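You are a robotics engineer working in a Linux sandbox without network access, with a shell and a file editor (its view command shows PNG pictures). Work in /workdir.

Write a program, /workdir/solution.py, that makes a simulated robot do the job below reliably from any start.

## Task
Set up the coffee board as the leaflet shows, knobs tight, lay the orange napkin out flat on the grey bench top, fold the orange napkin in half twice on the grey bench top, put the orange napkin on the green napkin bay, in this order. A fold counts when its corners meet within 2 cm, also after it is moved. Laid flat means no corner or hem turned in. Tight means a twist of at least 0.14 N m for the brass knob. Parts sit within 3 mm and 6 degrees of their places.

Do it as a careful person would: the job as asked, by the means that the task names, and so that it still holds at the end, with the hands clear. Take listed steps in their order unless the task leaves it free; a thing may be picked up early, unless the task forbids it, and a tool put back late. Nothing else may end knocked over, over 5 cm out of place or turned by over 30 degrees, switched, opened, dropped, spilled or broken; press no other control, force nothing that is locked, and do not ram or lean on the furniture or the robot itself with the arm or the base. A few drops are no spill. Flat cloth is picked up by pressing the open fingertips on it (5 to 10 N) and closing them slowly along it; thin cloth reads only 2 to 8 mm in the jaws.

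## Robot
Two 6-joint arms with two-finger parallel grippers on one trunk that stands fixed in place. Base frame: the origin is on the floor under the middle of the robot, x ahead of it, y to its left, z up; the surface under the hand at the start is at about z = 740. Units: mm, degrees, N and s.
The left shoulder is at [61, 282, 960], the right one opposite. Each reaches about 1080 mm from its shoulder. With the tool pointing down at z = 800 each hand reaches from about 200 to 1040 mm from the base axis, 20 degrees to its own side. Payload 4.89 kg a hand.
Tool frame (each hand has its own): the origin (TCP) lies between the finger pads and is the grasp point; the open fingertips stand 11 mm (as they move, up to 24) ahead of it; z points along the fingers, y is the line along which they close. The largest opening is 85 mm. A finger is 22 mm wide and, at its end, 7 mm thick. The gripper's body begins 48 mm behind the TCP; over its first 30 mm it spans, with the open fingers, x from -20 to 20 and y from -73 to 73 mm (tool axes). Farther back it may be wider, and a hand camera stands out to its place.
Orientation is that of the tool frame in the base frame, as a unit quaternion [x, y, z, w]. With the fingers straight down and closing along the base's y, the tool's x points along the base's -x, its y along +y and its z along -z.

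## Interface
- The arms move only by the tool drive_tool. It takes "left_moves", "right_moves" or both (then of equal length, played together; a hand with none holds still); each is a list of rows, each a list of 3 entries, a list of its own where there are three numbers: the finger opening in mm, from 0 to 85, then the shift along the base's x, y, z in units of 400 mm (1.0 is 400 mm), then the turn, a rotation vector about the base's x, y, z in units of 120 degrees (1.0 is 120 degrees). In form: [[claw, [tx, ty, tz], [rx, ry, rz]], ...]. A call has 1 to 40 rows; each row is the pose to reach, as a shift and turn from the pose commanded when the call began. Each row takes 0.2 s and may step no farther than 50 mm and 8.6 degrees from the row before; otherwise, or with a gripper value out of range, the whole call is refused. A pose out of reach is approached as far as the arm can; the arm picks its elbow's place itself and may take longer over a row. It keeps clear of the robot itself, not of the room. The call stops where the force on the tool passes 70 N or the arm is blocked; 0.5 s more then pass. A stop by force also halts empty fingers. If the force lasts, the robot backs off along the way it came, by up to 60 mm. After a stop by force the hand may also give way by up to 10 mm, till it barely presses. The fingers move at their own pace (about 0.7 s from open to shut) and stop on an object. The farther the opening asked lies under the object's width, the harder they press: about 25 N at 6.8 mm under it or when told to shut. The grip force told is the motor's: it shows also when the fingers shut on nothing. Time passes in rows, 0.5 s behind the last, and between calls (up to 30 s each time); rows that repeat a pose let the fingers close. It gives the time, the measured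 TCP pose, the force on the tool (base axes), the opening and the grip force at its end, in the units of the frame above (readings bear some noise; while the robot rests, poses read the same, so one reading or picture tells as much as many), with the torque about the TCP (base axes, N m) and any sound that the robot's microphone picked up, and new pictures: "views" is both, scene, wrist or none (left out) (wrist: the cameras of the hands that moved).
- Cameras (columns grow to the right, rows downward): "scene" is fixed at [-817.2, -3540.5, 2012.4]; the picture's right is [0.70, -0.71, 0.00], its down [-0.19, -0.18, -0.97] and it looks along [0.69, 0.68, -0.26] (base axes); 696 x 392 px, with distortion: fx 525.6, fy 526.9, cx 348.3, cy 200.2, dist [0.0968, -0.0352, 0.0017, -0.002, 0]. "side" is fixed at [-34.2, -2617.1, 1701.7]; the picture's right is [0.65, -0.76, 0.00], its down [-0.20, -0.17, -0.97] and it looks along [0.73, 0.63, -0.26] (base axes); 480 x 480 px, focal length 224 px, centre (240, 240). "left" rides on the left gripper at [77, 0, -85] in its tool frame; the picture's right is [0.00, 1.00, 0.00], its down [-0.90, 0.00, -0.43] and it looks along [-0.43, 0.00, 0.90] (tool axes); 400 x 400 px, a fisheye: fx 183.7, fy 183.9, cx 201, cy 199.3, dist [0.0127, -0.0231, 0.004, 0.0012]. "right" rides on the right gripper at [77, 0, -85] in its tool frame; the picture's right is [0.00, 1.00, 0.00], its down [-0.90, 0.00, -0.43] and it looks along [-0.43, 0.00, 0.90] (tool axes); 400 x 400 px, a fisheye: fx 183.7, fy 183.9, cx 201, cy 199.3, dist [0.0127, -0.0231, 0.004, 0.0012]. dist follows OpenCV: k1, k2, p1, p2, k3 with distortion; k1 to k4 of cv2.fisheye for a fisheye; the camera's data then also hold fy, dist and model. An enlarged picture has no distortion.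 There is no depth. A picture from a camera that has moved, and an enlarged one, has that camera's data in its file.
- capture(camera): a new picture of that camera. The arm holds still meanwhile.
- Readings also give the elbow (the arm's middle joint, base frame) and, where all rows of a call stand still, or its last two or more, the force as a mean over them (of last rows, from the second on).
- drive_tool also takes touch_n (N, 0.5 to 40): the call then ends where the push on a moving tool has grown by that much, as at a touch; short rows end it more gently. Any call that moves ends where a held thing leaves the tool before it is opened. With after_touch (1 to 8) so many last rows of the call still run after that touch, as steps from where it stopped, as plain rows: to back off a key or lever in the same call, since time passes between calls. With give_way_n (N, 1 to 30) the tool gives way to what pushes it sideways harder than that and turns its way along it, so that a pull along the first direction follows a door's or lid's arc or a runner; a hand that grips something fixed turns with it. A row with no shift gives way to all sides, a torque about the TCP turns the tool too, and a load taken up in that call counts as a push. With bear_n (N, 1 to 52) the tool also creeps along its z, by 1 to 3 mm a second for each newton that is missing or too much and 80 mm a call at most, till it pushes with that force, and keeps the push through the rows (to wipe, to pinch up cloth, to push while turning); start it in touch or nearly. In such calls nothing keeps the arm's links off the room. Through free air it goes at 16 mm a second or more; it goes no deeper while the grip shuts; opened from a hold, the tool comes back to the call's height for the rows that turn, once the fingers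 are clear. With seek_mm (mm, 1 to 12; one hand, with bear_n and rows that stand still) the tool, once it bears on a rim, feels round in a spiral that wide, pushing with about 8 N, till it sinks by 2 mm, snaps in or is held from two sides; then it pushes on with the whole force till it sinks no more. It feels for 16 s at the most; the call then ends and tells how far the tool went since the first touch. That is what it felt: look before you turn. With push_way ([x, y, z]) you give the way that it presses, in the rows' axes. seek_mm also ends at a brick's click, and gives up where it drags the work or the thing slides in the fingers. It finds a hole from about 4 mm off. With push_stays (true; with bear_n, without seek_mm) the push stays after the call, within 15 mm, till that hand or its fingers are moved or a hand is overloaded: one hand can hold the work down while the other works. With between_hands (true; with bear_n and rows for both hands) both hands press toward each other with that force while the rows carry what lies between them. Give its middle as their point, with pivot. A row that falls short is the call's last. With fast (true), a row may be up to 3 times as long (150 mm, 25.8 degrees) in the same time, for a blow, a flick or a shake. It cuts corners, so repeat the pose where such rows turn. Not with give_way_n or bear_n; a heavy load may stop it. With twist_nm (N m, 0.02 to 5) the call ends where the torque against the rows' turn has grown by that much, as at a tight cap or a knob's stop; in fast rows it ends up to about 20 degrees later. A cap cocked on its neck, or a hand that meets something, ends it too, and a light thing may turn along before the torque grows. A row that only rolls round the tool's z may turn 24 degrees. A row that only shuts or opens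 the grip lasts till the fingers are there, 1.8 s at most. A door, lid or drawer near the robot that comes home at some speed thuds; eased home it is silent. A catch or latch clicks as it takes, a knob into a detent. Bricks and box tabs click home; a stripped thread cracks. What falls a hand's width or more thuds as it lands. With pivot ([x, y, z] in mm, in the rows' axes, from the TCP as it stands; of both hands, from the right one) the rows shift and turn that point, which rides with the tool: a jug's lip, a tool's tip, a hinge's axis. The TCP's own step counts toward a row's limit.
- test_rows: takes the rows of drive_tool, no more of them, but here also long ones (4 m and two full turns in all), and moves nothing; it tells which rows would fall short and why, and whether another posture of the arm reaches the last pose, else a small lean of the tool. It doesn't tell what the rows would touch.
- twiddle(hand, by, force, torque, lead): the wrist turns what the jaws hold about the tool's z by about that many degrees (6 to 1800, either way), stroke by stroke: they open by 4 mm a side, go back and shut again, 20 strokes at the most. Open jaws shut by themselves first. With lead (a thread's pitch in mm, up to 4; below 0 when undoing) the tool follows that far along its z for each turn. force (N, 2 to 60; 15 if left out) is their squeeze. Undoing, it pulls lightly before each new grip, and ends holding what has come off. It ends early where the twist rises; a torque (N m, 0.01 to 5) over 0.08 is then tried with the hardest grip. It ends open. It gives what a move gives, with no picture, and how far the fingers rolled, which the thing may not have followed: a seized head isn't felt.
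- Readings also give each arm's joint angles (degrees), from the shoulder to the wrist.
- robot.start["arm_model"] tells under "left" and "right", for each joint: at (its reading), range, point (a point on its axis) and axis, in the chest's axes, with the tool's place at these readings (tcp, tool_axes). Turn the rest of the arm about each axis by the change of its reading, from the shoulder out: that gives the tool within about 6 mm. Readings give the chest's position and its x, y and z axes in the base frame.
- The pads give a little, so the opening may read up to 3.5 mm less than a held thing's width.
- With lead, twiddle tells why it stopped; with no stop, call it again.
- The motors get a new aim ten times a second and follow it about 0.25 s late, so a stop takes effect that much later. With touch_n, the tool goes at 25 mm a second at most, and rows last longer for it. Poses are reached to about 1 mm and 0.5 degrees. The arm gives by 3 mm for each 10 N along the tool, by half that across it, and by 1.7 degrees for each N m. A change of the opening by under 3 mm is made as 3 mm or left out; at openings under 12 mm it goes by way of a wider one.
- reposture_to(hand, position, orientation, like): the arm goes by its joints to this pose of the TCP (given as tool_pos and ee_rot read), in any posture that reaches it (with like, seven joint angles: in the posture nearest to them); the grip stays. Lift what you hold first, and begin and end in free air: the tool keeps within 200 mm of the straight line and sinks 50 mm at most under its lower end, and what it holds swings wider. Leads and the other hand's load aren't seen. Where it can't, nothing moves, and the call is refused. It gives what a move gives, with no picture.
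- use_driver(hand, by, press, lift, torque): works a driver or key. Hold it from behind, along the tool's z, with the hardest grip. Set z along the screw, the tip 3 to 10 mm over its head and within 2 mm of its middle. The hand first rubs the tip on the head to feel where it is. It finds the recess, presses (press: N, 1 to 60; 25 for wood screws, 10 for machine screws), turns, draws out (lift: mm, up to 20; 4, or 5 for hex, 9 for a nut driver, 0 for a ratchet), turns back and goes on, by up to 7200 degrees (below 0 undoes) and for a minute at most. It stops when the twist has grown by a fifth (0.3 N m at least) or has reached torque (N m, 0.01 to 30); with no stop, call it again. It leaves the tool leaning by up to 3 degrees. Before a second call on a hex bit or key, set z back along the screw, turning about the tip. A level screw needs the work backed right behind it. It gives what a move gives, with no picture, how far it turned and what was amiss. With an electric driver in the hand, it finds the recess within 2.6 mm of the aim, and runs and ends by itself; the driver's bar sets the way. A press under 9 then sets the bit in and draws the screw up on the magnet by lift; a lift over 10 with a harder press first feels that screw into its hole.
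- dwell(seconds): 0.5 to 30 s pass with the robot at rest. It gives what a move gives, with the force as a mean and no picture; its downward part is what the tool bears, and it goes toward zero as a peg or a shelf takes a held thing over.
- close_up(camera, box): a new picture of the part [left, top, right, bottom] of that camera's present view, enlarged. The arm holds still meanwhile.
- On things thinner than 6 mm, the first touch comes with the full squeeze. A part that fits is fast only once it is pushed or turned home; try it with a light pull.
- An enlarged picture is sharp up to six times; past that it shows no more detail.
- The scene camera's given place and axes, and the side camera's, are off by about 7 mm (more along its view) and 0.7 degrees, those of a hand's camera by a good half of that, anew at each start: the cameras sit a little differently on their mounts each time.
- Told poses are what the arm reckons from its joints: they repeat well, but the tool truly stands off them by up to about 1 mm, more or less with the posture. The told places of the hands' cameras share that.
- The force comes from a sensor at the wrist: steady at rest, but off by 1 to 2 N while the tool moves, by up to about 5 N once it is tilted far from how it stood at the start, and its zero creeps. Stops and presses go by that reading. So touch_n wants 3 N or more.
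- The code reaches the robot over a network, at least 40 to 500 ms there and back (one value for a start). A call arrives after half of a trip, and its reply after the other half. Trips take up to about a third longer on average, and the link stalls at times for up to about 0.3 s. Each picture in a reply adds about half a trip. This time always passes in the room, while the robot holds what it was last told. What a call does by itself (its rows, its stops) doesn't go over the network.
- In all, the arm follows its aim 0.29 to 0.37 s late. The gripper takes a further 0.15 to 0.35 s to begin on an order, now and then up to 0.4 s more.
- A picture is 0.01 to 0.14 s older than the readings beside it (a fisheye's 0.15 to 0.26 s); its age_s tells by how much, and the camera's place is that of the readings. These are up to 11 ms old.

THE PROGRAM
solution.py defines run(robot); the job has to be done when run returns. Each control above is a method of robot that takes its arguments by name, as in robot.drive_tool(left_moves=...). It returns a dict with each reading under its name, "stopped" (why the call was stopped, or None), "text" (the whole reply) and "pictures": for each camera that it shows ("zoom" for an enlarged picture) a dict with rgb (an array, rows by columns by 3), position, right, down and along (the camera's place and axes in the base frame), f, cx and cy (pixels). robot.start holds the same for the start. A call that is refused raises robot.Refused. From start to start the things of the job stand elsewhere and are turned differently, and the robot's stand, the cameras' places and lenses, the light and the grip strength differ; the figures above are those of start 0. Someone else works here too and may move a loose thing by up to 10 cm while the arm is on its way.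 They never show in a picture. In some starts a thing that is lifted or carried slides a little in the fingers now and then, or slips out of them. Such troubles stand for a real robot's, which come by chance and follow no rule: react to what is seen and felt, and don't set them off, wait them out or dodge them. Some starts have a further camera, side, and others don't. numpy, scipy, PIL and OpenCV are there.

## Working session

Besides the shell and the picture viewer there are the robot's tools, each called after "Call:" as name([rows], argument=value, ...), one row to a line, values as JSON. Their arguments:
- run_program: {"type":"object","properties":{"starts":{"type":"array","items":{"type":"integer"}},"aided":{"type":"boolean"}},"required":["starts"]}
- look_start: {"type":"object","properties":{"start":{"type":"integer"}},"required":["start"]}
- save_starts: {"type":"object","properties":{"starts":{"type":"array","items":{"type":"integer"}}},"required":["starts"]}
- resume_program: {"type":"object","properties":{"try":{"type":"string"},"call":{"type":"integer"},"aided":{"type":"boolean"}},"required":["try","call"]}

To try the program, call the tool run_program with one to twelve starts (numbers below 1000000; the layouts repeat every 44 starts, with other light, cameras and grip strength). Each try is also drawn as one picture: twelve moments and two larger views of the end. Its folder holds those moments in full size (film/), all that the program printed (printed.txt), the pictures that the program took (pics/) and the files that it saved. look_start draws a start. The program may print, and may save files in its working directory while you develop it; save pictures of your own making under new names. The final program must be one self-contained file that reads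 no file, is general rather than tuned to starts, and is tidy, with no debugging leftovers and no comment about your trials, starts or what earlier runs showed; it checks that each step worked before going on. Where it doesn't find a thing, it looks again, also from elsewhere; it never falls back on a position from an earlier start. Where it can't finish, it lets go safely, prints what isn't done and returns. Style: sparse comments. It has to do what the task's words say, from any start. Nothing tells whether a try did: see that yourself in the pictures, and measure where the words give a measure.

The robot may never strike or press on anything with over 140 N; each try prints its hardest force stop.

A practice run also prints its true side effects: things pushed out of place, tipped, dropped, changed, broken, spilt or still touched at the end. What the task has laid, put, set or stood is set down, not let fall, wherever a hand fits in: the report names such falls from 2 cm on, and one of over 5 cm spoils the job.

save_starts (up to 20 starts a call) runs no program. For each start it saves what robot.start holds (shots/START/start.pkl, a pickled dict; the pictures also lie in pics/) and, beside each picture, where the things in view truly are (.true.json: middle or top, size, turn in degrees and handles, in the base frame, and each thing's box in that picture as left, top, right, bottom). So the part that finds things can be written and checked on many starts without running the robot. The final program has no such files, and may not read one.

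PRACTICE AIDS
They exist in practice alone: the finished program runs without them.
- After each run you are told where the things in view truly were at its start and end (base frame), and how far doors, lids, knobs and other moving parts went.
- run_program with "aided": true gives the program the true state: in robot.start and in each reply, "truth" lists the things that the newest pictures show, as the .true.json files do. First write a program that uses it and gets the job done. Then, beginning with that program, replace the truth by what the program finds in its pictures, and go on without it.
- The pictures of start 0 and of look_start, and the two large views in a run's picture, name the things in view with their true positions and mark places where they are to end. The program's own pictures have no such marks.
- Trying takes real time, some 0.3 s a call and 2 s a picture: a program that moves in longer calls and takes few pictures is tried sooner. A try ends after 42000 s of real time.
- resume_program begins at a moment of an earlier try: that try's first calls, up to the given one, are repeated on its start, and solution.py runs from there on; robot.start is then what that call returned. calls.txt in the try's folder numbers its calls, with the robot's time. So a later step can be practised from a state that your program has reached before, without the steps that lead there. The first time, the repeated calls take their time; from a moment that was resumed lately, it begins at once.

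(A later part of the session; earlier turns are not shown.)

```bash
cd /workdir && cat src/g_board.py
```

```text
# ---------------------------------------------------------------- handling rigid parts

SLANTS = (0, 8, -8, 15, -15, 22, -22)


def clearing(kind):
    """The opening with which the fingers pass the thing."""
    return min(85.0, kind.width + 14)


def holds(hand, kind):
    return hand.claw < kind.width and abs(hand.width - kind.width + 1.0) < 3.5


def tool(hand):
    return Place(hand.pos, hand.rot)


def grip_point(scene, kind, place, turn):
    inset = min(15.0, (kind.height - kind.depth) / 2)
    pos = place.world(kind.aside + (kind.depth + inset) * UP) - frame(*turn).apply((tip(kind.width) - inset) * UP)
    lean, floor = np.radians(abs(turn[1])), BENCH + 1.5
    if place.lean > 12 and kind.upright is not BRIDGE:
        # Beside a fallen thing, the fingertips must stay above the board and the napkin.
        board, reach = scene.one(BOARD).gaps(pos)[0], kind.width / 2 + 22
        if board.min() < reach * (kind.width > 30 and lean < 0.1):
            floor = BENCH + (9.5 if board[:4].min() > reach else 16.8)
        if (norm((scene.cloth - pos)[:, :2]) < reach).any():
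            floor = max(floor, kind.hull(place)[:, 2].min() + 5)
    return at(pos, max(pos[2], floor + tip(kind.width) * np.cos(lean) + 11 * np.sin(lean)))


def grips(scene, hand, thing, place, tilts=(0,), spare=12):
    """The ways in which the hand can hold the thing at this place, as (cost, side, turn, tilt against its axis)."""
    kind, ways = thing.kind, []
    facing = place.yaw if kind.period or place.lean < 1 else heading(place.axis)
    for side, flip, tilt in itertools.product(kind.sides or range(0, 180, 15), (0, 180), tilts):
        yaw = wrap(facing + side + flip)
        turn, askew = (yaw, wrap(tilt + place.tilt(yaw))), abs(place.axis @ way(yaw + 90))
        if kind.upright is BRIDGE and askew > 0.1 and not tilt:
            turn, askew = turn_of(place.rot * frame(side + flip)), 0.0
        pos = grip_point(scene, kind, place, turn)
        if askew < (0.4 if kind.width < 60 else 0.1) and abs(turn[1]) < 53 and hand.reaches(pos, turn, spare) and hand.reaches(pos + 70 * UP, turn, 1):
            cost = scene.crowding(body(hand, pos, turn, clearing(kind)), [thing])
            cost += sum(norm(wrap(np.subtract(turn[:2], miss[:2]))) < 12 for miss in thing.missed if place is thing.place)
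            if cost < np.inf:
                ways.append((cost + abs(turn[1]) / 150 + (yaw / 600) ** 2 + 20 * askew ** 2, side + flip, turn, tilt))
    return ways


def pairing(kind, takes, puts):
    """The cheapest way to take and put with one grip, as (cost, turn to take, turn to put)."""
    pairs = [(take[0] + put[0], take[2], put[2]) for take in takes for put in puts
             if take[3] == put[3] and (not kind.period or abs(wrap(take[1] - put[1], kind.period)) < 1)]
    return min(pairs, default=(np.inf,))


def free_spots(scene, thing, hand, yaw):
    """Bare spots of the bench where the hand could stand the thing, the near and roomy first."""
    spots = Grid((scene.front + 50, -300), (900, 760), 20).points(BENCH).reshape(-1, 3)
    room = scene.room_for(thing, spots, yaw)
    order = np.argsort(norm(spots - thing.place.pos) / 25 - np.minimum(room, 50))
    return [spots[k] for k in order if room[k] > 6 and hand.reaches(spots[k] + 100 * UP, (0, 0), 30)]


def cheapest(options):
    best = min(options, key=lambda option: option[0], default=[np.inf])
    return best[1:] if best[0] < np.inf else None


def route(scene, thing, goal):
    """The grips, hand and place for the next leg; a thing beyond one hand's reach goes by a free spot on the bench."""
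    kind, hands, tilts = thing.kind, scene.bot.hands, (0, 15, -15, 30, -30, 42, -42)
    puts = {hand: grips(scene, hand, thing, goal, spare=25) for hand in hands}
    options = [(*pairing(kind, grips(scene, hand, thing, thing.place), puts[hand]), hand, goal) for hand in hands]
    for hand in hands if min(option[0] for option in options) > 1.6 else ():
        takes = grips(scene, hand, thing, thing.place, tilts)
        leaning, tried = {take[3] for take in sorted(takes)[:8]}, []
        if takes and kind is not KNOB:
            cost, *turns = pairing(kind, takes, grips(scene, hand, thing, goal, tilts[1:5], 25))
            options.append((cost + 1.0, *turns, hand, goal))
        for spot in free_spots(scene, thing, hand, goal.yaw) if takes else ():
            rest = Place(spot, goal.yaw)
            if len(tried) < 5 and all(norm(spot - other) > 35 for other in tried):
                onward = min(pairing(kind, grips(scene, last, thing, rest, spare=25), puts[last])[0] for last in hands)
                if onward < np.inf:
                    cost, *turns = pairing(kind, takes, grips(scene, hand, thing, rest, leaning))
                    options.append((cost + onward + (2.5 if kind is POST else 0.6), *turns, hand, rest))
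                    tried.append(spot)
    return cheapest(options)


def righting(scene, thing, goal):
    """The grips, hand and place that stand a fallen thing up, or else lay it where that can be done."""
    kind, options = thing.kind, []
    standing, lying = (np.outer((1, -1), tilts).ravel() for tilts in ((15, 30, 38, 45, 52), (70, 90, 110, 133)))
    for hand in scene.bot.hands:
        takes, spots = grips(scene, hand, thing, thing.place, [0, *standing, *lying]), []
        for spot in free_spots(scene, thing, hand, goal.yaw) if takes else ():
            spots += [spot] * (len(spots) < 6 and all(norm(spot - other) > 70 for other in spots))
        rests = [(0, Place(spot, goal.yaw)) for spot in spots] + [(-2, goal)] * (kind is POST)
        for spot, yaw, lean in itertools.product(spots, (90, -90), kind.upright.leans[1:2]):
            rest = Place(spot, yaw) * resting(kind, lean)
            if scene.room(kind.hull(rest), [thing]).min() > 5:
                rests += [(3 + min(grips(scene, hand, thing, rest, standing), default=[np.inf])[0], rest)]
        for extra, rest in rests:
            cost, *turns = pairing(kind, takes, grips(scene, hand, thing, rest, {take[3] for take in takes}, 25))
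            options.append((cost + extra + norm(rest.pos - thing.place.pos) / 1500, *turns, hand, rest))
    return cheapest(options)


def lower(hand, goal, turn, step=5.0, touch=5.0):
    """Down to the goal, ending early at a touch; tells how much of the way is left."""
    if "left the tool" in (hand.go((goal, turn), step=step, touch_n=touch)["stopped"] or ""):
        raise Trouble("the held thing slipped out")
    return hand.pos[2] - goal[2]


def take(scene, hand, thing, turn):
    """Looks at the thing from just above, grips and lifts it; False where it has to be planned anew."""
    kind = thing.kind
    pos, rise = grip_point(scene, kind, thing.place, turn), kind.height - kind.depth + 32
    back = -frame(*turn).apply(UP) if turn[2:] else UP
    travel(scene, hand, pos + rise * back, turn, 85)
    place = pinpoint(hand, kind, thing.place, 8, True)
    if place is None:
        refind(scene, thing)
        return False
    log(' seen', kind.name, place.pos, 'moved', place.pos - thing.place.pos, versus(scene.bot, kind.name, place))  #dev
    turned = wrap(place.yaw - thing.place.yaw) if kind.period else 0.0
    moved, thing.place = norm(place.pos - thing.place.pos), place
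    if moved > 4 or abs(turned) > 8:
        return False
    turn = (turn[0] + turned, *turn[1:])
    pos = grip_point(scene, kind, place, turn)
    guarded(hand.go((pos + (rise - 22) * back, turn, clearing(kind)), (None,), (None,)))
    if lower(hand, pos, turn) < 2.5:
        hand.grip(max(kind.width - 8, 0))
    log(' gripped', kind.name, hand.width, hand.pos - pos, hand.force, scene.bot.now[hand.name + '_grasp_force'])  #dev
    if not holds(hand, kind):
        thing.missed.append(turn)
        withdraw(hand, kind)
        return False
    thing.held = tool(hand).inverse() * place
    axis, centred = thing.held.axis, thing.held.pos - thing.held.world(kind.aside) * [0, 1, 0]
    thing.gripped = thing.held = Place(centred, Rot.from_rotvec(np.cross(axis, axis * [1, 0, 1])) * thing.held.rot)
    guarded(hand.go((hand.pos + 28 * UP,), step=10))
    return True


def withdraw(hand, kind):
    hand.grip(clearing(kind))
    guarded(hand.go((hand.pos + (kind.height - kind.depth + 32) * UP,), (None, None, 85), (None,), (None,), step=20))


def check_hold(hand, thing):
    """Measures how the thing sits in the fingers now, for it may have slid down in them."""
    kind, first, last = thing.kind, tool(hand) * thing.gripped, tool(hand) * thing.held
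    if not holds(hand, kind):
        raise Trouble(f"the {kind.name} slipped out")
    view = close_up(hand, np.r_[kind.hull(last, 6), kind.hull(last) - 12 * UP, kind.hull(last) + 4 * UP])
    starts = [Place(first.pos - by * UP, first.rot) for by in range(-9 * (kind is POST), 19, 3)] + [last]
    slack, axes = [0.7, 0.5, 1.2, 1, 1.2, 3 * (kind is MUG)], tool(hand)
    if kind is LID:
        # Held by its short knob, it tips between the pads where its plug meets the rim.
        slack, axes = [0.15, 0.3, 1.2, 0.3, 2.5, 0], tool(hand) * Place((tip(kind.width) - 5) * UP)
        starts += [axes * Place(np.zeros(3), Rot.from_euler("y", by, degrees=True)) * axes.inverse() * last for by in (-9, -5, 5, 9)]
    places = [fit(kind.edges, start, [view], slack, (2, 1.2, 0.7, 0.5), axes) for start in starts]
    thing.place = max(places, key=lambda place: support(kind.edges, place, view) - norm(place.pos - last.pos) / 200)
    keep('held_' + kind.name.replace(' ', '_'), view, (thing.place.pos, thing.place.rot.as_quat()))  #dev
    log(' held', kind.name, hand.width, 'change', thing.place.pos - first.pos, (thing.place.rot * first.rot.inv()).as_rotvec(degrees=True), support(kind.edges, thing.place, view), versus(hand.bot, kind.name, thing.place))  #dev
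    thing.held = tool(hand).inverse() * thing.place


def aim(thing, goal, yaw):
    """The tool pose, near this yaw, that brings the held thing level onto the goal."""
    axis = thing.held.rot.apply(UP)
    tilt = wrap(np.degrees(np.arctan2(-axis[0], -axis[2])) + goal.tilt(yaw))
    if thing.kind.period:
        yaw += wrap(goal.yaw - Place(np.zeros(3), frame(yaw, tilt) * thing.held.rot).yaw, thing.kind.period)
    return goal.pos - frame(yaw, tilt).apply(thing.held.pos), (yaw, tilt)


def hover(scene, hand, thing, goal, yaw, height):
    pos, turn = aim(thing, goal, yaw)
    travel(scene, hand, pos + height * UP, turn, load=thing)
    check_hold(hand, thing)


def descend(hand, thing, goal, entry):
    """Lets the held thing down until it bears; tells how far above the goal it then stands."""
    pos, turn = aim(thing, goal, hand.turn[0])
    level = max(hand.pos[2] + 3, pos[2] + entry + 3)
    guarded(hand.go((at(hand.pos, level),), (at(pos, level), turn), (None,)))
    if level < pos[2] + entry + 6 or lower(hand, pos + (entry + 4) * UP, turn) < 2:
        for _ in range(3):
            if entry and norm((hand.pos - pos)[:2]) > 0.25:
                hand.shift(at(pos - hand.pos, 0), 2)
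        lower(hand, pos - 5 * UP, turn, 0.8 if entry in range(1, 20) else 1.5, 3.5)
    if hand.pos[2] - pos[2] > entry + 2 or thing.kind is LID:
        check_hold(hand, thing)
    thing.place = tool(hand) * thing.held
    log(' down', thing.kind.name, thing.place.pos - goal.pos, hand.force, versus(hand.bot, thing.kind.name, thing.place))  #dev
    return thing.place.pos[2] - goal.pos[2]


def hemmed_in(hand):
    """Whether the held thing meets a wall on either side, as it does in its socket."""
    across, forces = hand.rot.apply([0, 1, 0]), []
    hand.shift(3 * UP, 2)
    for by in (2, -4, 2):
        hand.shift(by * across, 3)
        hand.shift([0, 0, 0], 2)
        forces.append(hand.force @ across)
    hand.shift(-2 * UP, 2)
    log(' hemmed', np.array(forces))  #dev
    return abs(forces[1] - forces[0]) > 2


def set_down(scene, hand, thing, rest, yaw):
    """Stands the held thing on a bare spot of the bench."""
    for _ in range(4):
        hover(scene, hand, thing, rest, yaw, 40)
        scene.note_cloth(picture(hand))
        if scene.room_for(thing, rest.pos, rest.yaw) > 0:
            if descend(hand, thing, rest, 0) < 3:
                if rest.lean < 1:
                    thing.kind, thing.place = thing.kind.upright, Place(at(thing.place.pos, BENCH), thing.place.yaw)
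                return withdraw(hand, thing.kind)
            scene.cloth = np.r_[scene.cloth, [rest.pos]]
        rest, yaw = next_spot(scene, hand, thing), hand.turn[0]
    raise Lost(f"there is no bare spot for the {thing.kind.name}")


def next_spot(scene, hand, thing):
    for spot in free_spots(scene, thing, hand, thing.place.yaw):
        rest = Place(spot, thing.place.yaw)
        pos, turn = aim(thing, rest, hand.turn[0])
        if hand.reaches(pos, turn) and scene.crowding(body(hand, pos, turn, clearing(thing.kind)), [thing]) < 1:
            return rest
    raise Lost(f"there is no bare spot for the {thing.kind.name}")


def check_board(scene, hand):
    """Where the board lies as seen from the hand's present pose."""
    board = scene.one(BOARD)
    view = close_up(hand, board.place.world(dots((-15, 200), (-105, 105), 16)))
    place = fit(BOARD.edges, board.place, [view], doubt(BOARD, 2, 1, 1, 0.2), (5, 3, 2, 1.2, 0.8, 0.5))
    keep('board', view, (place.pos, place.rot.as_quat()))  #dev
    log(' board', place.pos - board.place.pos, place.yaw - board.place.yaw, place.lean, support(BOARD.edges, place, view))  #dev
    if support(BOARD.edges, place, view) < 0.35:
        return None
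    place = Place(at(place.pos, BENCH), place.yaw)
    if norm(place.pos - board.place.pos) > 1.5:
        scene.move_board(place)
    return place


def offset_of(hand, edges, place):
    """How far a part that is to take another stands off its place on the board."""
    points = place.world(np.concatenate([edge(place.local(hand.pos)) for edge in edges])[:, 0])
    view = close_up(hand, points[:, None] + ring(np.zeros(3), 12, 4))
    starts = [Place(place.pos + shift, place.rot) for shift in (np.zeros(3), *ring(np.zeros(3), 1.8, 6))]
    found = max((fit(edges, start, [view], [1.5, 1.5, 0, 0, 0, 0], (1.5, 1, 0.7, 0.5)) for start in starts),
                key=lambda found: support(edges, found, view) - norm(found.pos - place.pos) / 40)
    keep('guide', view, (found.pos, found.rot.as_quat()))  #dev
    log(' guide', found.pos - place.pos, support(edges, found, view))  #dev
    return (found.pos - place.pos) * (support(edges, found, view) > 0.5)


def insert(scene, hand, thing, seat, yaw, entry, guide):
    """Carries the held thing over its seat and feels for the way in; tells whether it went home."""
    kind = thing.kind
    pecks = sorted(dots(range(-3, 4), range(-2, 3), 0), key=lambda peck: np.hypot(peck[0], 1.6 * peck[1]))
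    for attempt in range(4):
        hover(scene, hand, thing, scene.one(BOARD).place * seat, yaw, entry + 32)
        board, yaw = check_board(scene, hand), hand.turn[0]
        if board is None:
            return False
        goal = board * seat
        if guide is not None:
            goal.pos += offset_of(hand, STUD if guide.kind is POST else guide.kind.edges, board * guide.seat)
        for peck in [pecks[max(attempt - 1, 0)]] if kind is KNOB else pecks[:11 + 8 * attempt]:
            nudge = spin(yaw).apply(peck) * (0.8 if kind in (POST, LID) else 1.3)
            left = descend(hand, thing, Place(goal.pos + nudge, goal.rot), entry)
            if kind is LID and thing.place.lean > 3.5:
                continue
            if left < np.clip(entry / 2 - 1.5, 2, 10) and (kind is not POST or hemmed_in(hand)):
                log(' in', kind.name, attempt, peck)  #dev
                return True
            if not entry / 2 < left < entry + 3:
                break
        if kind is KNOB:
            # It may have caught the thread, and would then pull the post out.
            guarded(hand.go((None, (yaw + 60, hand.turn[1]))))
        if abs(hand.turn[1]) > 35:
            break
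    return False


def screw_down(hand):
    """Turns a knob that sits on its stud until it is tight."""
    for _ in range(7):
        reply = hand.bot.call("twiddle", hand=hand.name, by=1800, force=20, torque=0.2, lead=1.0)
        hand.claw, hand.turn[0] = hand.width, heading(hand.rot.apply([-1, 0, 0]))
        log(' twiddle', reply['stopped'], reply.get('fingers rolled'), hand.pos, reply.get('sound'))  #dev
        said = reply["stopped"] or ""
        twist = re.search(r"about (\d+\.\d+) N m", said)
        if "torque asked for" in said or twist and float(twist[1]) > 0.165:
            return
        if "nothing" in said:
            raise Trouble("the knob came off its stud")
    print("Not confirmed: one knob did not reach the full twist.")


def sits_right(scene, hand, thing, goal):
    """Looks at a part that has been let go, if need be from more sides; a cocked lid can seem level from one."""
    kind, proofs = thing.kind, 0
    thing.place = goal
    for swing in (0, 80, -160):
        if swing:
            turn = (hand.turn[0] + swing, 0)
            travel(scene, hand, within_reach(hand, goal.pos + (kind.height + 70) * UP, turn), turn, 85)
        place = pinpoint(hand, kind, goal, 5, True)
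        if place is not None:
            log(' after', kind.name, place.pos - goal.pos, wrap(place.yaw - goal.yaw, kind.period or 1), versus(scene.bot, kind.name, goal))  #dev
            thing.place = place
            proofs += norm(place.pos - goal.pos) < 2.6 and abs(wrap(place.yaw - goal.yaw, kind.period or 1)) < 5 and place.lean < 4
            if proofs > (kind is LID):
                return True
            if place.lean > 7:
                break
    return False


def relocate(scene, thing, rests):
    """Stands a thing on the handiest of these places."""
    kind, tilts = thing.kind.upright, SLANTS if thing.kind is BRIDGE_END else (0, 15, 30)
    for _ in range(6):
        takes = {hand: grips(scene, hand, thing, thing.place, tilts) for hand in scene.bot.hands}
        plan = cheapest([(*pairing(kind, takes[hand], grips(scene, hand, thing, rest, tilts)), hand, rest)
                         for hand in scene.bot.hands for rest in rests])
        if plan is None:
            break
        taking, putting, hand, rest = plan
        try:
            park(scene, hand.other)
            if take(scene, hand, thing, taking):
                thing.home = thing.home or thing.place
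                set_down(scene, hand, thing, rest, putting[0])
                thing.place = pinpoint(hand, kind, thing.place, 8, True) or thing.place
                log('relocated', kind.name, thing.place.pos, thing.place.yaw, 'for', rest.pos, rest.yaw, 'from', thing.home.pos, thing.home.yaw)  #dev
                if norm(thing.place.pos - rest.pos) < 15:
                    return
        except Trouble:
            log(' trouble', why())  #dev
            make_safe(scene, hand, thing, rest)
    raise Lost(f"the {kind.name} could not be moved")


def make_room(scene, thing):
    """Stands the nearest loose part farther off, so that the fingers can get at the thing; the bridge itself is lifted out by an end."""
    hull, fast = thing.kind.hull(thing.place), [BOARD, LEAFLET, POST] + [HOLDER] * (thing.kind is POST)
    loose = [other for other in scene.things if other is not thing and other.seat is None
             and other.kind not in fast and other.gaps(hull)[0].min() < 50]
    if thing.kind.upright is BRIDGE:
        kind, thing.kind = thing.kind, BRIDGE_END
        ends = [thing.place * Place(np.zeros(3), by) for by in (0, 180)]
        end = cheapest([(grip[0], end) for end in ends for hand in scene.bot.hands for grip in grips(scene, hand, thing, end, SLANTS)])
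        thing.kind, thing.place, loose = (BRIDGE_END, end[0], [thing]) if end else (kind, thing.place, loose)
    if not loose:
        raise Lost(f"neither hand can get at the {thing.kind.name}")
    other = min(loose, key=lambda other: other.gaps(hull)[0].min() - other.kind.height / 4)
    spots = [[spot for spot in free_spots(scene, other, hand, other.place.yaw) if norm(spot - hull).min() > 110] for hand in scene.bot.hands]
    log('make room', other.kind.name)  #dev
    relocate(scene, other, [Place(spot, other.place.yaw) for own in spots for spot in own[:12:3]])


def install(scene, thing, seat, entry, guide=None, final=None):
    """Brings one part to its seat on the board; entry is how deep it goes in, guide the part that takes it."""
    kind, hand, upset = thing.kind.upright, scene.bot.left, False
    for _ in range(14):
        try:
            goal = scene.one(BOARD).place * seat
            if upset and make_safe(scene, hand, thing, goal) and kind is not KNOB:
                thing.seat = seat
                return
            upset = False
            plan = (righting if thing.kind is not kind or thing.place.lean > 12 else route)(scene, thing, goal)
            if plan is None:
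                make_room(scene, thing)
                continue
            taking, putting, hand, rest = plan
            log('route', kind.name, hand.name, np.array(taking), np.array(putting), 'relay' if rest is not goal else '', rest.pos, round(rest.lean))  #dev
            park(scene, hand.other)
            if not take(scene, hand, thing, taking):
                continue
            if rest is not goal:
                set_down(scene, hand, thing, rest, putting[0])
            elif not insert(scene, hand, thing, seat, putting[0], entry, guide):
                set_down(scene, hand, thing, next_spot(scene, hand, thing), hand.turn[0])
                recheck_board(scene, hand)
            else:
                if kind is KNOB:
                    screw_down(hand)
                withdraw(hand, kind)
                board = check_board(scene, hand) or scene.one(BOARD).place
                if sits_right(scene, hand, thing, board * (final or seat)) or kind is KNOB:
                    thing.seat = final or seat
                    return
        except Trouble:
            log(' trouble', why(), hand.width, hand.pos, [x for x in true(scene.bot, {v: k for k, v in _NM.items()}[kind.name])])  #dev
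            upset = True
    raise Lost(f"the {kind.name} could not be put in its place")


def make_safe(scene, hand, thing, goal):
    """After a mishap: stands down what the hand still holds and gets clear; tells whether the thing fell into its place."""
    hand.turn[0] = heading(hand.rot.apply([0, 1, 0])) - 90
    if thing.held is not None and holds(hand, thing.kind):
        thing.place = tool(hand) * thing.held
        set_down(scene, hand, thing, next_spot(scene, hand, thing), hand.turn[0])
    else:
        back = at(thing.place.pos - hand.pos, 0)
        astray = hand.claw < thing.kind.width and norm(back) > 25
        withdraw(hand, thing.kind)
        if norm((hand.pos - goal.pos)[:2]) < 25 and thing.kind is thing.kind.upright:
            return sits_right(scene, hand, thing, goal)
        if astray:
            thing.place = Place(at(hand.pos + unit(back) * min(norm(back) / 2, 120), BENCH))
            refind(scene, thing)
    return False


def recheck_board(scene, hand):
    """Finds the board anew, and moves its parts along with it."""
    board = scene.one(BOARD)
    look_over(scene, hand, board.place.pos - [60, 0, 0])
    chart = Chart(picture(hand), Grid.around(board.place.pos, 380, 2.0))
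    _, guess = chart.search(BOARD, Grid.around(board.place.pos, 120, 3.0), yaws=board.place.yaw + np.arange(-12, 13, 3.0))[0]
    view = close_up(hand, np.r_[BOARD.hull(guess, 15), BOARD.hull(board.place)])
    places = [fit(BOARD.edges, start, [view], doubt(BOARD, 6), (7, 5, 3, 2, 1.2, 0.8)) for start in (guess, board.place)]
    place = max(places, key=lambda place: support(BOARD.edges, place, view))
    log(' recheck', guess.pos - board.place.pos, place.pos - board.place.pos, place.yaw - board.place.yaw, support(BOARD.edges, place, view))  #dev
    if support(BOARD.edges, place, view) > 0.4:
        scene.move_board(place)


def set_up_board(scene):
    """The leaflet's steps: posts, mug, bridge, knobs, dripper, filter, the three pots, the lid."""
    def seat(xy, z):
        return Place(at(xy, z))

    posts = sorted(scene.all(POST), key=lambda post: -post.place.pos[1])
    for post, socket in zip(posts, SOCKETS):
        install(scene, post, seat(socket, 8), 19)
    install(scene, scene.one(MUG), seat(WELLS["mug"], 8), 8)
    install(scene, scene.one(BRIDGE), seat(WELLS["mug"], 118), 20)
    for knob, post, socket in zip(scene.all(KNOB), posts, SOCKETS):
        install(scene, knob, seat(socket, 134.4), 4, post, seat(socket, 128))
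    install(scene, scene.one(DRIPPER), seat(WELLS["mug"], 116.5), 12, scene.one(BRIDGE))
    install(scene, scene.one(FILTER), seat(WELLS["mug"], 136), 42)
    for kind in (SUGAR, MILK, GLASS):
        install(scene, scene.one(kind), seat(WELLS[kind.name], 8), 8)
    install(scene, scene.one(LID), seat(WELLS["sugar pot"], 41.7), 7, scene.one(SUGAR))
```

```bash
cd /workdir && cat src/f_search.py src/f_moves.py src/j_job.py
```

```text
# ---------------------------------------------------------------- finding what has fallen or been moved

def sphere(kind, middle):
    """Points that take in a thing with this middle, however it lies."""
    reach = np.hypot(norm(kind.points[:, :2]).max(), kind.height / 2) * 1.3 + 8
    return np.r_[ring(middle, reach), ring(middle + 0.6 * reach * UP, 0.8 * reach)]


def perched(kind, middle):
    """Whether a thing with this middle must lie on top of other parts."""
    return middle[2] > BENCH + 14 + kind.height / 2 + kind.radius


def refit(kind, views, place, shift=(0, 0, 0), turn=(0, 0, 0)):
    """Fits the thing in all its freedoms, after nudging it about its middle; gives its support and place."""
    centre = Place(kind.middle(place), heading(place.axis))
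    start = centre * Place(shift, Rot.from_rotvec(turn, degrees=True)) * centre.inverse() * place
    reaches = np.minimum((4, 2.5, 1.5, 1), max(kind.radius, kind.height / 2) / 5)
    place = fit(kind.edges, start, views, doubt(kind, 3, 5, 3, 5), reaches, Place(kind.middle(start), start.rot))
    singly = [fit(kind.edges, place, [view], doubt(kind, 0.5, 0.5, 0.5, 0.5), (1, 0.5)) for view in views]
    score = np.mean([support(kind.edges, own, view) for own, view in zip(singly, views)])
    for own, view in zip(singly, views) if kind.upright.mark else ():
        radius, z = kind.upright.mark
        if unit(own.local(view.eye) - z * UP)[2] * np.sign(z - 1) > 0.25:
            marked = match(view, own.world(rim(radius, z)(1e4 * UP)), 0.7)[2].mean()
            score += 0.5 / len(views) * (marked - 0.55) * (score > 0.5)
    return score, place


def any_pose(kind, views, middle):
    """How a thing lies that has its middle near this point, and how well the views bear that out."""
    def best(pairs):
        return max(pairs, key=lambda pair: pair[0])

    corners = np.clip(views[0].lift(views[0].project(sphere(kind, middle)), BENCH), middle - 300, middle + 300)
    chart = Chart(views[0], Grid(corners.min(0) - 20, corners.max(0) + 20, 1.0))
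    found, steps = [], np.r_[np.eye(3), -np.eye(3)]
    for lean in kind.upright.leans:
        region, sectors = Grid.around(middle, 18 + kind.height / 3, 1.5), range(0, 360 if lean % 180 else 1, 20)
        levels = middle[2] - kind.middle(resting(kind, lean))[2] + np.array([-10, 0, 10]) if perched(kind, middle) else [BENCH]
        pair = best(refit(kind, views, chart.search(kind, region, z, yaw + np.array([0, 6.7, 13.3]), lean=lean)[0][1])
                    for yaw in sectors for z in levels)
        for size in np.array([0.5, 0.25]) * min(kind.radius, 25):
            pair = best([pair] + [refit(kind, views, pair[1], size * step) for step in steps])
            turns = *(min(12, 700 / kind.height) * steps), (0, 180 * (lean > 0), 0), (0, 0, 90), (0, 0, -90)
            pair = best([pair] + [refit(kind, views, pair[1], turn=turn) for turn in turns])
        found.append(pair)
    log('   poses', middle.round(), [(round(float(s), 2), round(p.lean), round(heading(p.axis))) for s, p in found], 'flipped', round(refit(kind, views, best(found)[1], turn=(0, 180, 0))[0], 2), 'colour', colouring(kind, best(found)[1], views[0]))  #dev
    return best(found)


def examine(scene, hand, kind, middle):
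    """How a thing lies near this point, after a look at both its ends; None if it is not there."""
    views = [close_up(hand, sphere(kind, middle))]
    score, place = any_pose(kind, views, middle)
    keep('first', views[0], (place.pos, place.rot.as_quat(), kind.name))  #dev
    if score < 0.55 or colouring(kind, place, views[0]) < 0.25:
        return None
    middle, above, turn = kind.middle(place), hand.pos, hand.turn
    level = max(860, middle[2] + max(kind.height / 2, kind.radius) + 45)
    for yaw in (place.yaw if kind.upright is BRIDGE else heading(place.axis)) + np.array([0, 180]):
        pos = within_reach(hand, at(middle - 70 * way(yaw), level), (yaw, 0))
        pos += max(scene.headroom(body(hand, pos, (yaw, 0), 85)), 0) * UP
        travel(scene, hand, within_reach(hand, pos, (yaw, 0)), (yaw, 0), 85)
        view = close_up(hand, sphere(kind, middle))
        views += [view] * int(view.shows(kind.hull(place)).mean() > 0.7)
    score, place = any_pose(kind, views, middle)
    [keep('end', view, (place.pos, place.rot.as_quat(), kind.name)) for view in views[1:]]  #dev
    if score > 0.63 and kind.hull(place)[:, 2].min() > BENCH - 5 and (perched(kind, middle) or not scene.inside(kind.middle(place))):
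        return place
    travel(scene, hand, above, turn, 85)
    return None


def strays(scene, hand, kind, spot):
    """Points round a spot at which a fallen thing may lie: on its level, the bare bench, the napkin, the board or anything low."""
    view = max(picture(hand), close_up(hand, ring(at(spot, BENCH), 205)), key=lambda view: view.focal[0])
    grid = Grid.around(spot, 300, 2.0)
    keep('strays', view)  #dev
    points = grid.points(BENCH)
    bench = (np.abs(points - scene.centre)[..., :2] < (370, 680)).all(-1)
    whole = Chart(view, grid, bench & view.shows(points))

    def likely(chart, centre, reach, z):
        found = [pair for lean in kind.upright.leans for pair in chart.search(kind, Grid.around(centre, reach, 3.0), z, lean=lean)]
        return [kind.middle(place) for score, place in sorted(found, key=lambda pair: -pair[0]) if score > 0.2]

    middles = likely(whole, spot, 70, spot[2] + 5)[:1] if spot[2] > BENCH + 35 else []
    free, cloth = scene.open_to(view, points), np.zeros(grid.shape, np.uint8)
    for cell in grid.cells(scene.cloth).astype(int):
        cv2.circle(cloth, cell[::-1].tolist(), 7, 1, -1)
    for seen, z, count in ((free & (cloth == 0), BENCH, 2), (free, BENCH + 4, 1),
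                           (scene.open_to(view, points, scene.all(BOARD)) & ~free, BENCH + 14, 2),
                           (scene.open_to(view, points, [thing for thing in scene.things if thing.kind.height < 30]), BENCH + 4, 1)):
        most = len(middles) + count
        for rough in likely(Chart(view, grid, bench & seen), spot, 220, z)[:5]:
            for middle in likely(whole, rough, 45, z)[:1] + [rough] if len(middles) < most else ():
                if all(norm(middle - other) > 25 for other in middles) and not scene.inside(middle):
                    middles.append(middle)
                    log('   stray', middles[-1].round())  #dev
    return middles


def search(scene, kind, near):
    """The place of a thing that may stand or lie anywhere on the bench, or None."""
    known = list(scene.things)
    spots = sorted(scene.centre + dots((-190, 150), (-480, -160, 160, 480), 0), key=lambda spot: norm(spot - near))
    for spot in [near] + spots:
        hand = scene.bot.left if spot[1] > 60 else scene.bot.right
        look_over(scene, hand, spot)
        scene.scan(hand, [kind])
        standing, scene.things = [thing.place for thing in scene.things[len(known):]], list(known)
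        if standing and kind is not KNOB:
            return standing[0]
        for middle in map(kind.middle, standing) if standing else strays(scene, hand, kind.fallen, spot):
            place = examine(scene, hand, kind.fallen, middle)
            if place is not None:
                return place
    return None


def refind(scene, thing, riders=()):
    """Searches for a thing that is no longer where it was; the riders will have gone with it."""
    log('refind', thing.kind.name)  #dev
    kind, known = thing.kind.upright, scene.things
    if kind is POST:
        follow_holder(scene)
    scene.things = [other for other in known if other not in (thing, *riders)]
    try:
        place = search(scene, kind, thing.place.pos)
    finally:
        scene.things = known
    if place is None:
        raise Lost(f"the {kind.name} is not to be found on the bench")
    log(' found', kind.name, kind.middle(place), round(place.lean), round(heading(place.axis)), [(x['centre'], x['tilt']) for x in true(scene.bot, {v: k for k, v in _NM.items()}[kind.name])])  #dev
    if place.lean < (2.5 if kind is BRIDGE else 8):
        foot = kind.middle(place) - kind.height / 2 * UP
        thing.kind, thing.place = kind, Place(at(foot, foot[2] if foot[2] > BENCH + 3 else BENCH), place.yaw)
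    else:
        thing.kind, thing.place = kind if kind is POST else kind.fallen, place


def follow_holder(scene):
    """Looks whether the post holder has been moved, and with it the posts that stand in it."""
    holder, hand = scene.one(HOLDER), scene.bot.right
    before = holder.place
    posts = [post for post in scene.all(POST) if norm(before.local(post.place.pos)) < 35 and post.place.lean < 8]
    look_over(scene, hand, before.pos - [60, 0, 0])
    place = pinpoint(hand, HOLDER, before, 12, True)
    if place is None:
        refind(scene, holder, posts)
    else:
        holder.place = place
    holder.place = Place(holder.place.pos, before.yaw + wrap(holder.place.yaw - before.yaw, 180))
    for post in posts:
        post.place = holder.place * before.inverse() * post.place


# ---------------------------------------------------------------- moving about

def within_reach(hand, pos, turn):
    pos = np.array(pos, float)
    for _ in range(80):
        if hand.posture(pos, frame(*turn))[0] > 4:
            break
        pos += 5 * unit(at(hand.base - pos, 0)) * (1 if norm((pos - hand.base)[:2]) > 600 else -1)
    return pos


def guarded(reply):
    if reply["stopped"]:
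        raise Trouble(f"a move was stopped: {reply['stopped']}")


def way_to(scene, hand, goal, turn, opening=None, load=None):
    """Stops that lead up, across and down to the goal, no higher than the things on the way demand."""
    start, goal = hand.pos, np.asarray(goal, float)
    turn = hand.unwound(start, hand.turn, goal, (list(turn) + [0.0, 0.0])[:3])
    level = 0.0
    for s in np.linspace(0, 1, int(max(norm((goal - start)[:2]) / 15, np.abs(turn - hand.turn).max() / 10)) + 2):
        pos, lean = at(start + (goal - start) * s, 900), hand.turn + (turn - hand.turn) * s
        points = body(hand, pos, lean, max(hand.width, opening or 0))
        if load is not None:
            points = np.r_[points, load.kind.hull(Place(pos, frame(*lean)) * load.held)]
        level = max(level, 900 + scene.headroom(points, [load]))
    high = [at(start, max(level, start[2])), at(goal, max(level, goal[2]))]
    return [(within_reach(hand, high[0], hand.turn),), (within_reach(hand, high[1], turn), turn, opening), (goal,), (None,), (None,)]


def travel(scene, hand, goal, turn, opening=None, load=None):
    guarded(hand.go(*way_to(scene, hand, goal, turn, opening, load)))


def park(scene, hand):
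    """Takes a hand out of the other's way."""
    spot = np.array([430.0, 90 + hand.side * 560, 1010.0])
    if norm(hand.pos - spot) > 30:
        travel(scene, hand, spot, (0, 0), 85)


def look_over(scene, hand, spot, yaw=0.0, z=1080.0):
    """Holds the camera high over a spot, or as near to that as the arm reaches."""
    park(scene, hand.other)
    turn = (yaw, np.interp(spot[0], (600, 700), (0, 10)))
    travel(scene, hand, within_reach(hand, at(spot, z) + 60 * way(yaw), turn), turn, 85)


def calibrate(scene, hand):
    """Finds how the camera really sits on the hand, from several views of the board."""
    board = scene.one(BOARD)
    park(scene, hand.other)
    middle, views = board.place.world([93, 0, 16]), []
    for yaw, offset in ((0, (-40, 60, 290)), (75, (10, 70, 190)), (150, (-70, 30, 240)), (-75, (-30, -110, 230)),
                        (0, (20, -90, 180)), (-150, (-90, -10, 210))):
        pos = within_reach(hand, middle + offset, (yaw, 0))
        if hand.reaches(pos, (yaw, 0), 0):
            travel(scene, hand, pos, (yaw, 0), 85)
            views.append(close_up(hand, ring(middle, 125)))
            keep('cal', views[-1])  #dev
    for start in [board.place.pos, *ring(board.place.pos, 9, 6), *ring(board.place.pos, 18, 10)]:
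        place = fit(BOARD.edges, Place(start, board.place.rot), views, [8, 8, 0, 0, 0, 2], (9, 7, 5, 4, 3, 2, 1.2, 0.8, 0.5), mount=True)
        log('calibrated', hand.name, hand.mount, place.pos, place.yaw, np.array([support(BOARD.edges, place, v) for v in views]))  #dev
        if np.mean([support(BOARD.edges, place, view) for view in views]) > 0.8:
            board.place = place
            return True
        hand.mount = np.zeros(6)
    return False


def find_all(scene, kinds=COUNTS):
    """Looks from one place after another until none of these kinds is missing."""
    left, right = scene.bot.hands
    spots = [(left, (700, 300), 0), (right, (780, -120), 0), (left, (600, 560), 20), (right, (620, -150), -20),
             (left, (620, 80), -20), (right, (850, 0), 50), (right, (850, -300), -50), (left, (800, 620), 40),
             (left, (520, 300), 0), (left, (560, 720), 0), (right, (520, -50), 0)]
    for hand, spot, yaw in spots:
        if not set(kinds) & set(scene.missing()):
            break
        look_over(scene, hand, spot, yaw)
        scene.scan(hand, kinds)
    log('missing', [k.name for k in scene.missing() if k in kinds])  #dev


def survey(scene):
    scene.bot.together(*[[(at(hand.pos, max(hand.pos[2], 1060)), None, 85)] for hand in scene.bot.hands])
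    find_all(scene, [BOARD, LEAFLET])
    for hand, spots in zip(scene.bot.hands, ([(580, 200), (580, 500)], [(580, -60), (800, -120)])):
        if not any(calibrate(scene, hand) for _ in range(2)):
            raise Trouble(f"the {hand.name} camera could not be checked against the board")
        for spot in spots:
            look_over(scene, hand, spot)
            scene.scan(hand, [kind for kind in COUNTS if hand.side < 0 or kind not in (HOLDER, POST, KNOB)])
    find_all(scene)


# ---------------------------------------------------------------- the whole job

def clear_bench(scene):
    """Sets the post holder aside if it stands where the napkin is to lie."""
    holder, line = scene.one(HOLDER), scene.front + 350
    follow_holder(scene)
    scene.note_cloth(picture(scene.bot.right))
    depth = np.ptp(holder.place.world(HOLDER.shell)[:, 0]) / 2
    if holder.place.pos[0] - depth < line:
        spots = [at((line + depth + 10, holder.place.pos[1] - by), BENCH) for by in range(0, 250, 50)]
        relocate(scene, holder, [Place(spot, holder.place.yaw) for spot in spots if scene.room_for(holder, spot, holder.place.yaw) > 15])


def let_go(scene):
    """Lowers whatever a hand still holds until it bears, opens the hand and takes it up."""
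    for hand in scene.bot.hands:
        if hand.claw <= hand.width - 0.7 and hand.pos[2] < 1150:
            hand.go((at(hand.pos, BENCH + 30),), step=5, touch_n=5)
        hand.grip(min(hand.width + 16, 85))
        hand.go((at(hand.pos, max(hand.pos[2], 1000)),), (None, (0, 0), 85), step=20)


def tidy_up(scene):
    for holder in [holder for holder in scene.all(HOLDER) if holder.home is not None]:
        relocate(scene, holder, [holder.home])
    for hand in scene.bot.hands:
        park(scene, hand)


def carry_out(scene, job, *steps):
    """Does the steps of one part of the job; if it cannot, it says so."""
    try:
        for step in steps:
            step(scene)
            log('DONE', step.__name__, scene.bot.now['time'])  #dev
            step is set_up_board and board_done(scene)  #dev
    except (Trouble, Lost, ValueError, IndexError, cv2.error) as reason:
        log('TROUBLE', repr(reason), '' if isinstance(reason, (Trouble, Lost)) else traceback.format_exc()[-900:])  #dev
        print(f"Not done: {job} ({reason}).")
        return False
    return True


def run(robot):
    scene = Scene(Bot(robot))
    napkin = "laying the napkin flat, folding it twice and putting it on its bay"
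    if not (carry_out(scene, f"setting up the coffee board, {napkin}", survey, set_up_board)
            and carry_out(scene, napkin, clear_bench, fold_and_stow)):
        carry_out(scene, "letting go", let_go)
    if not carry_out(scene, "tidying up", tidy_up):
        carry_out(scene, "letting go", let_go)
```

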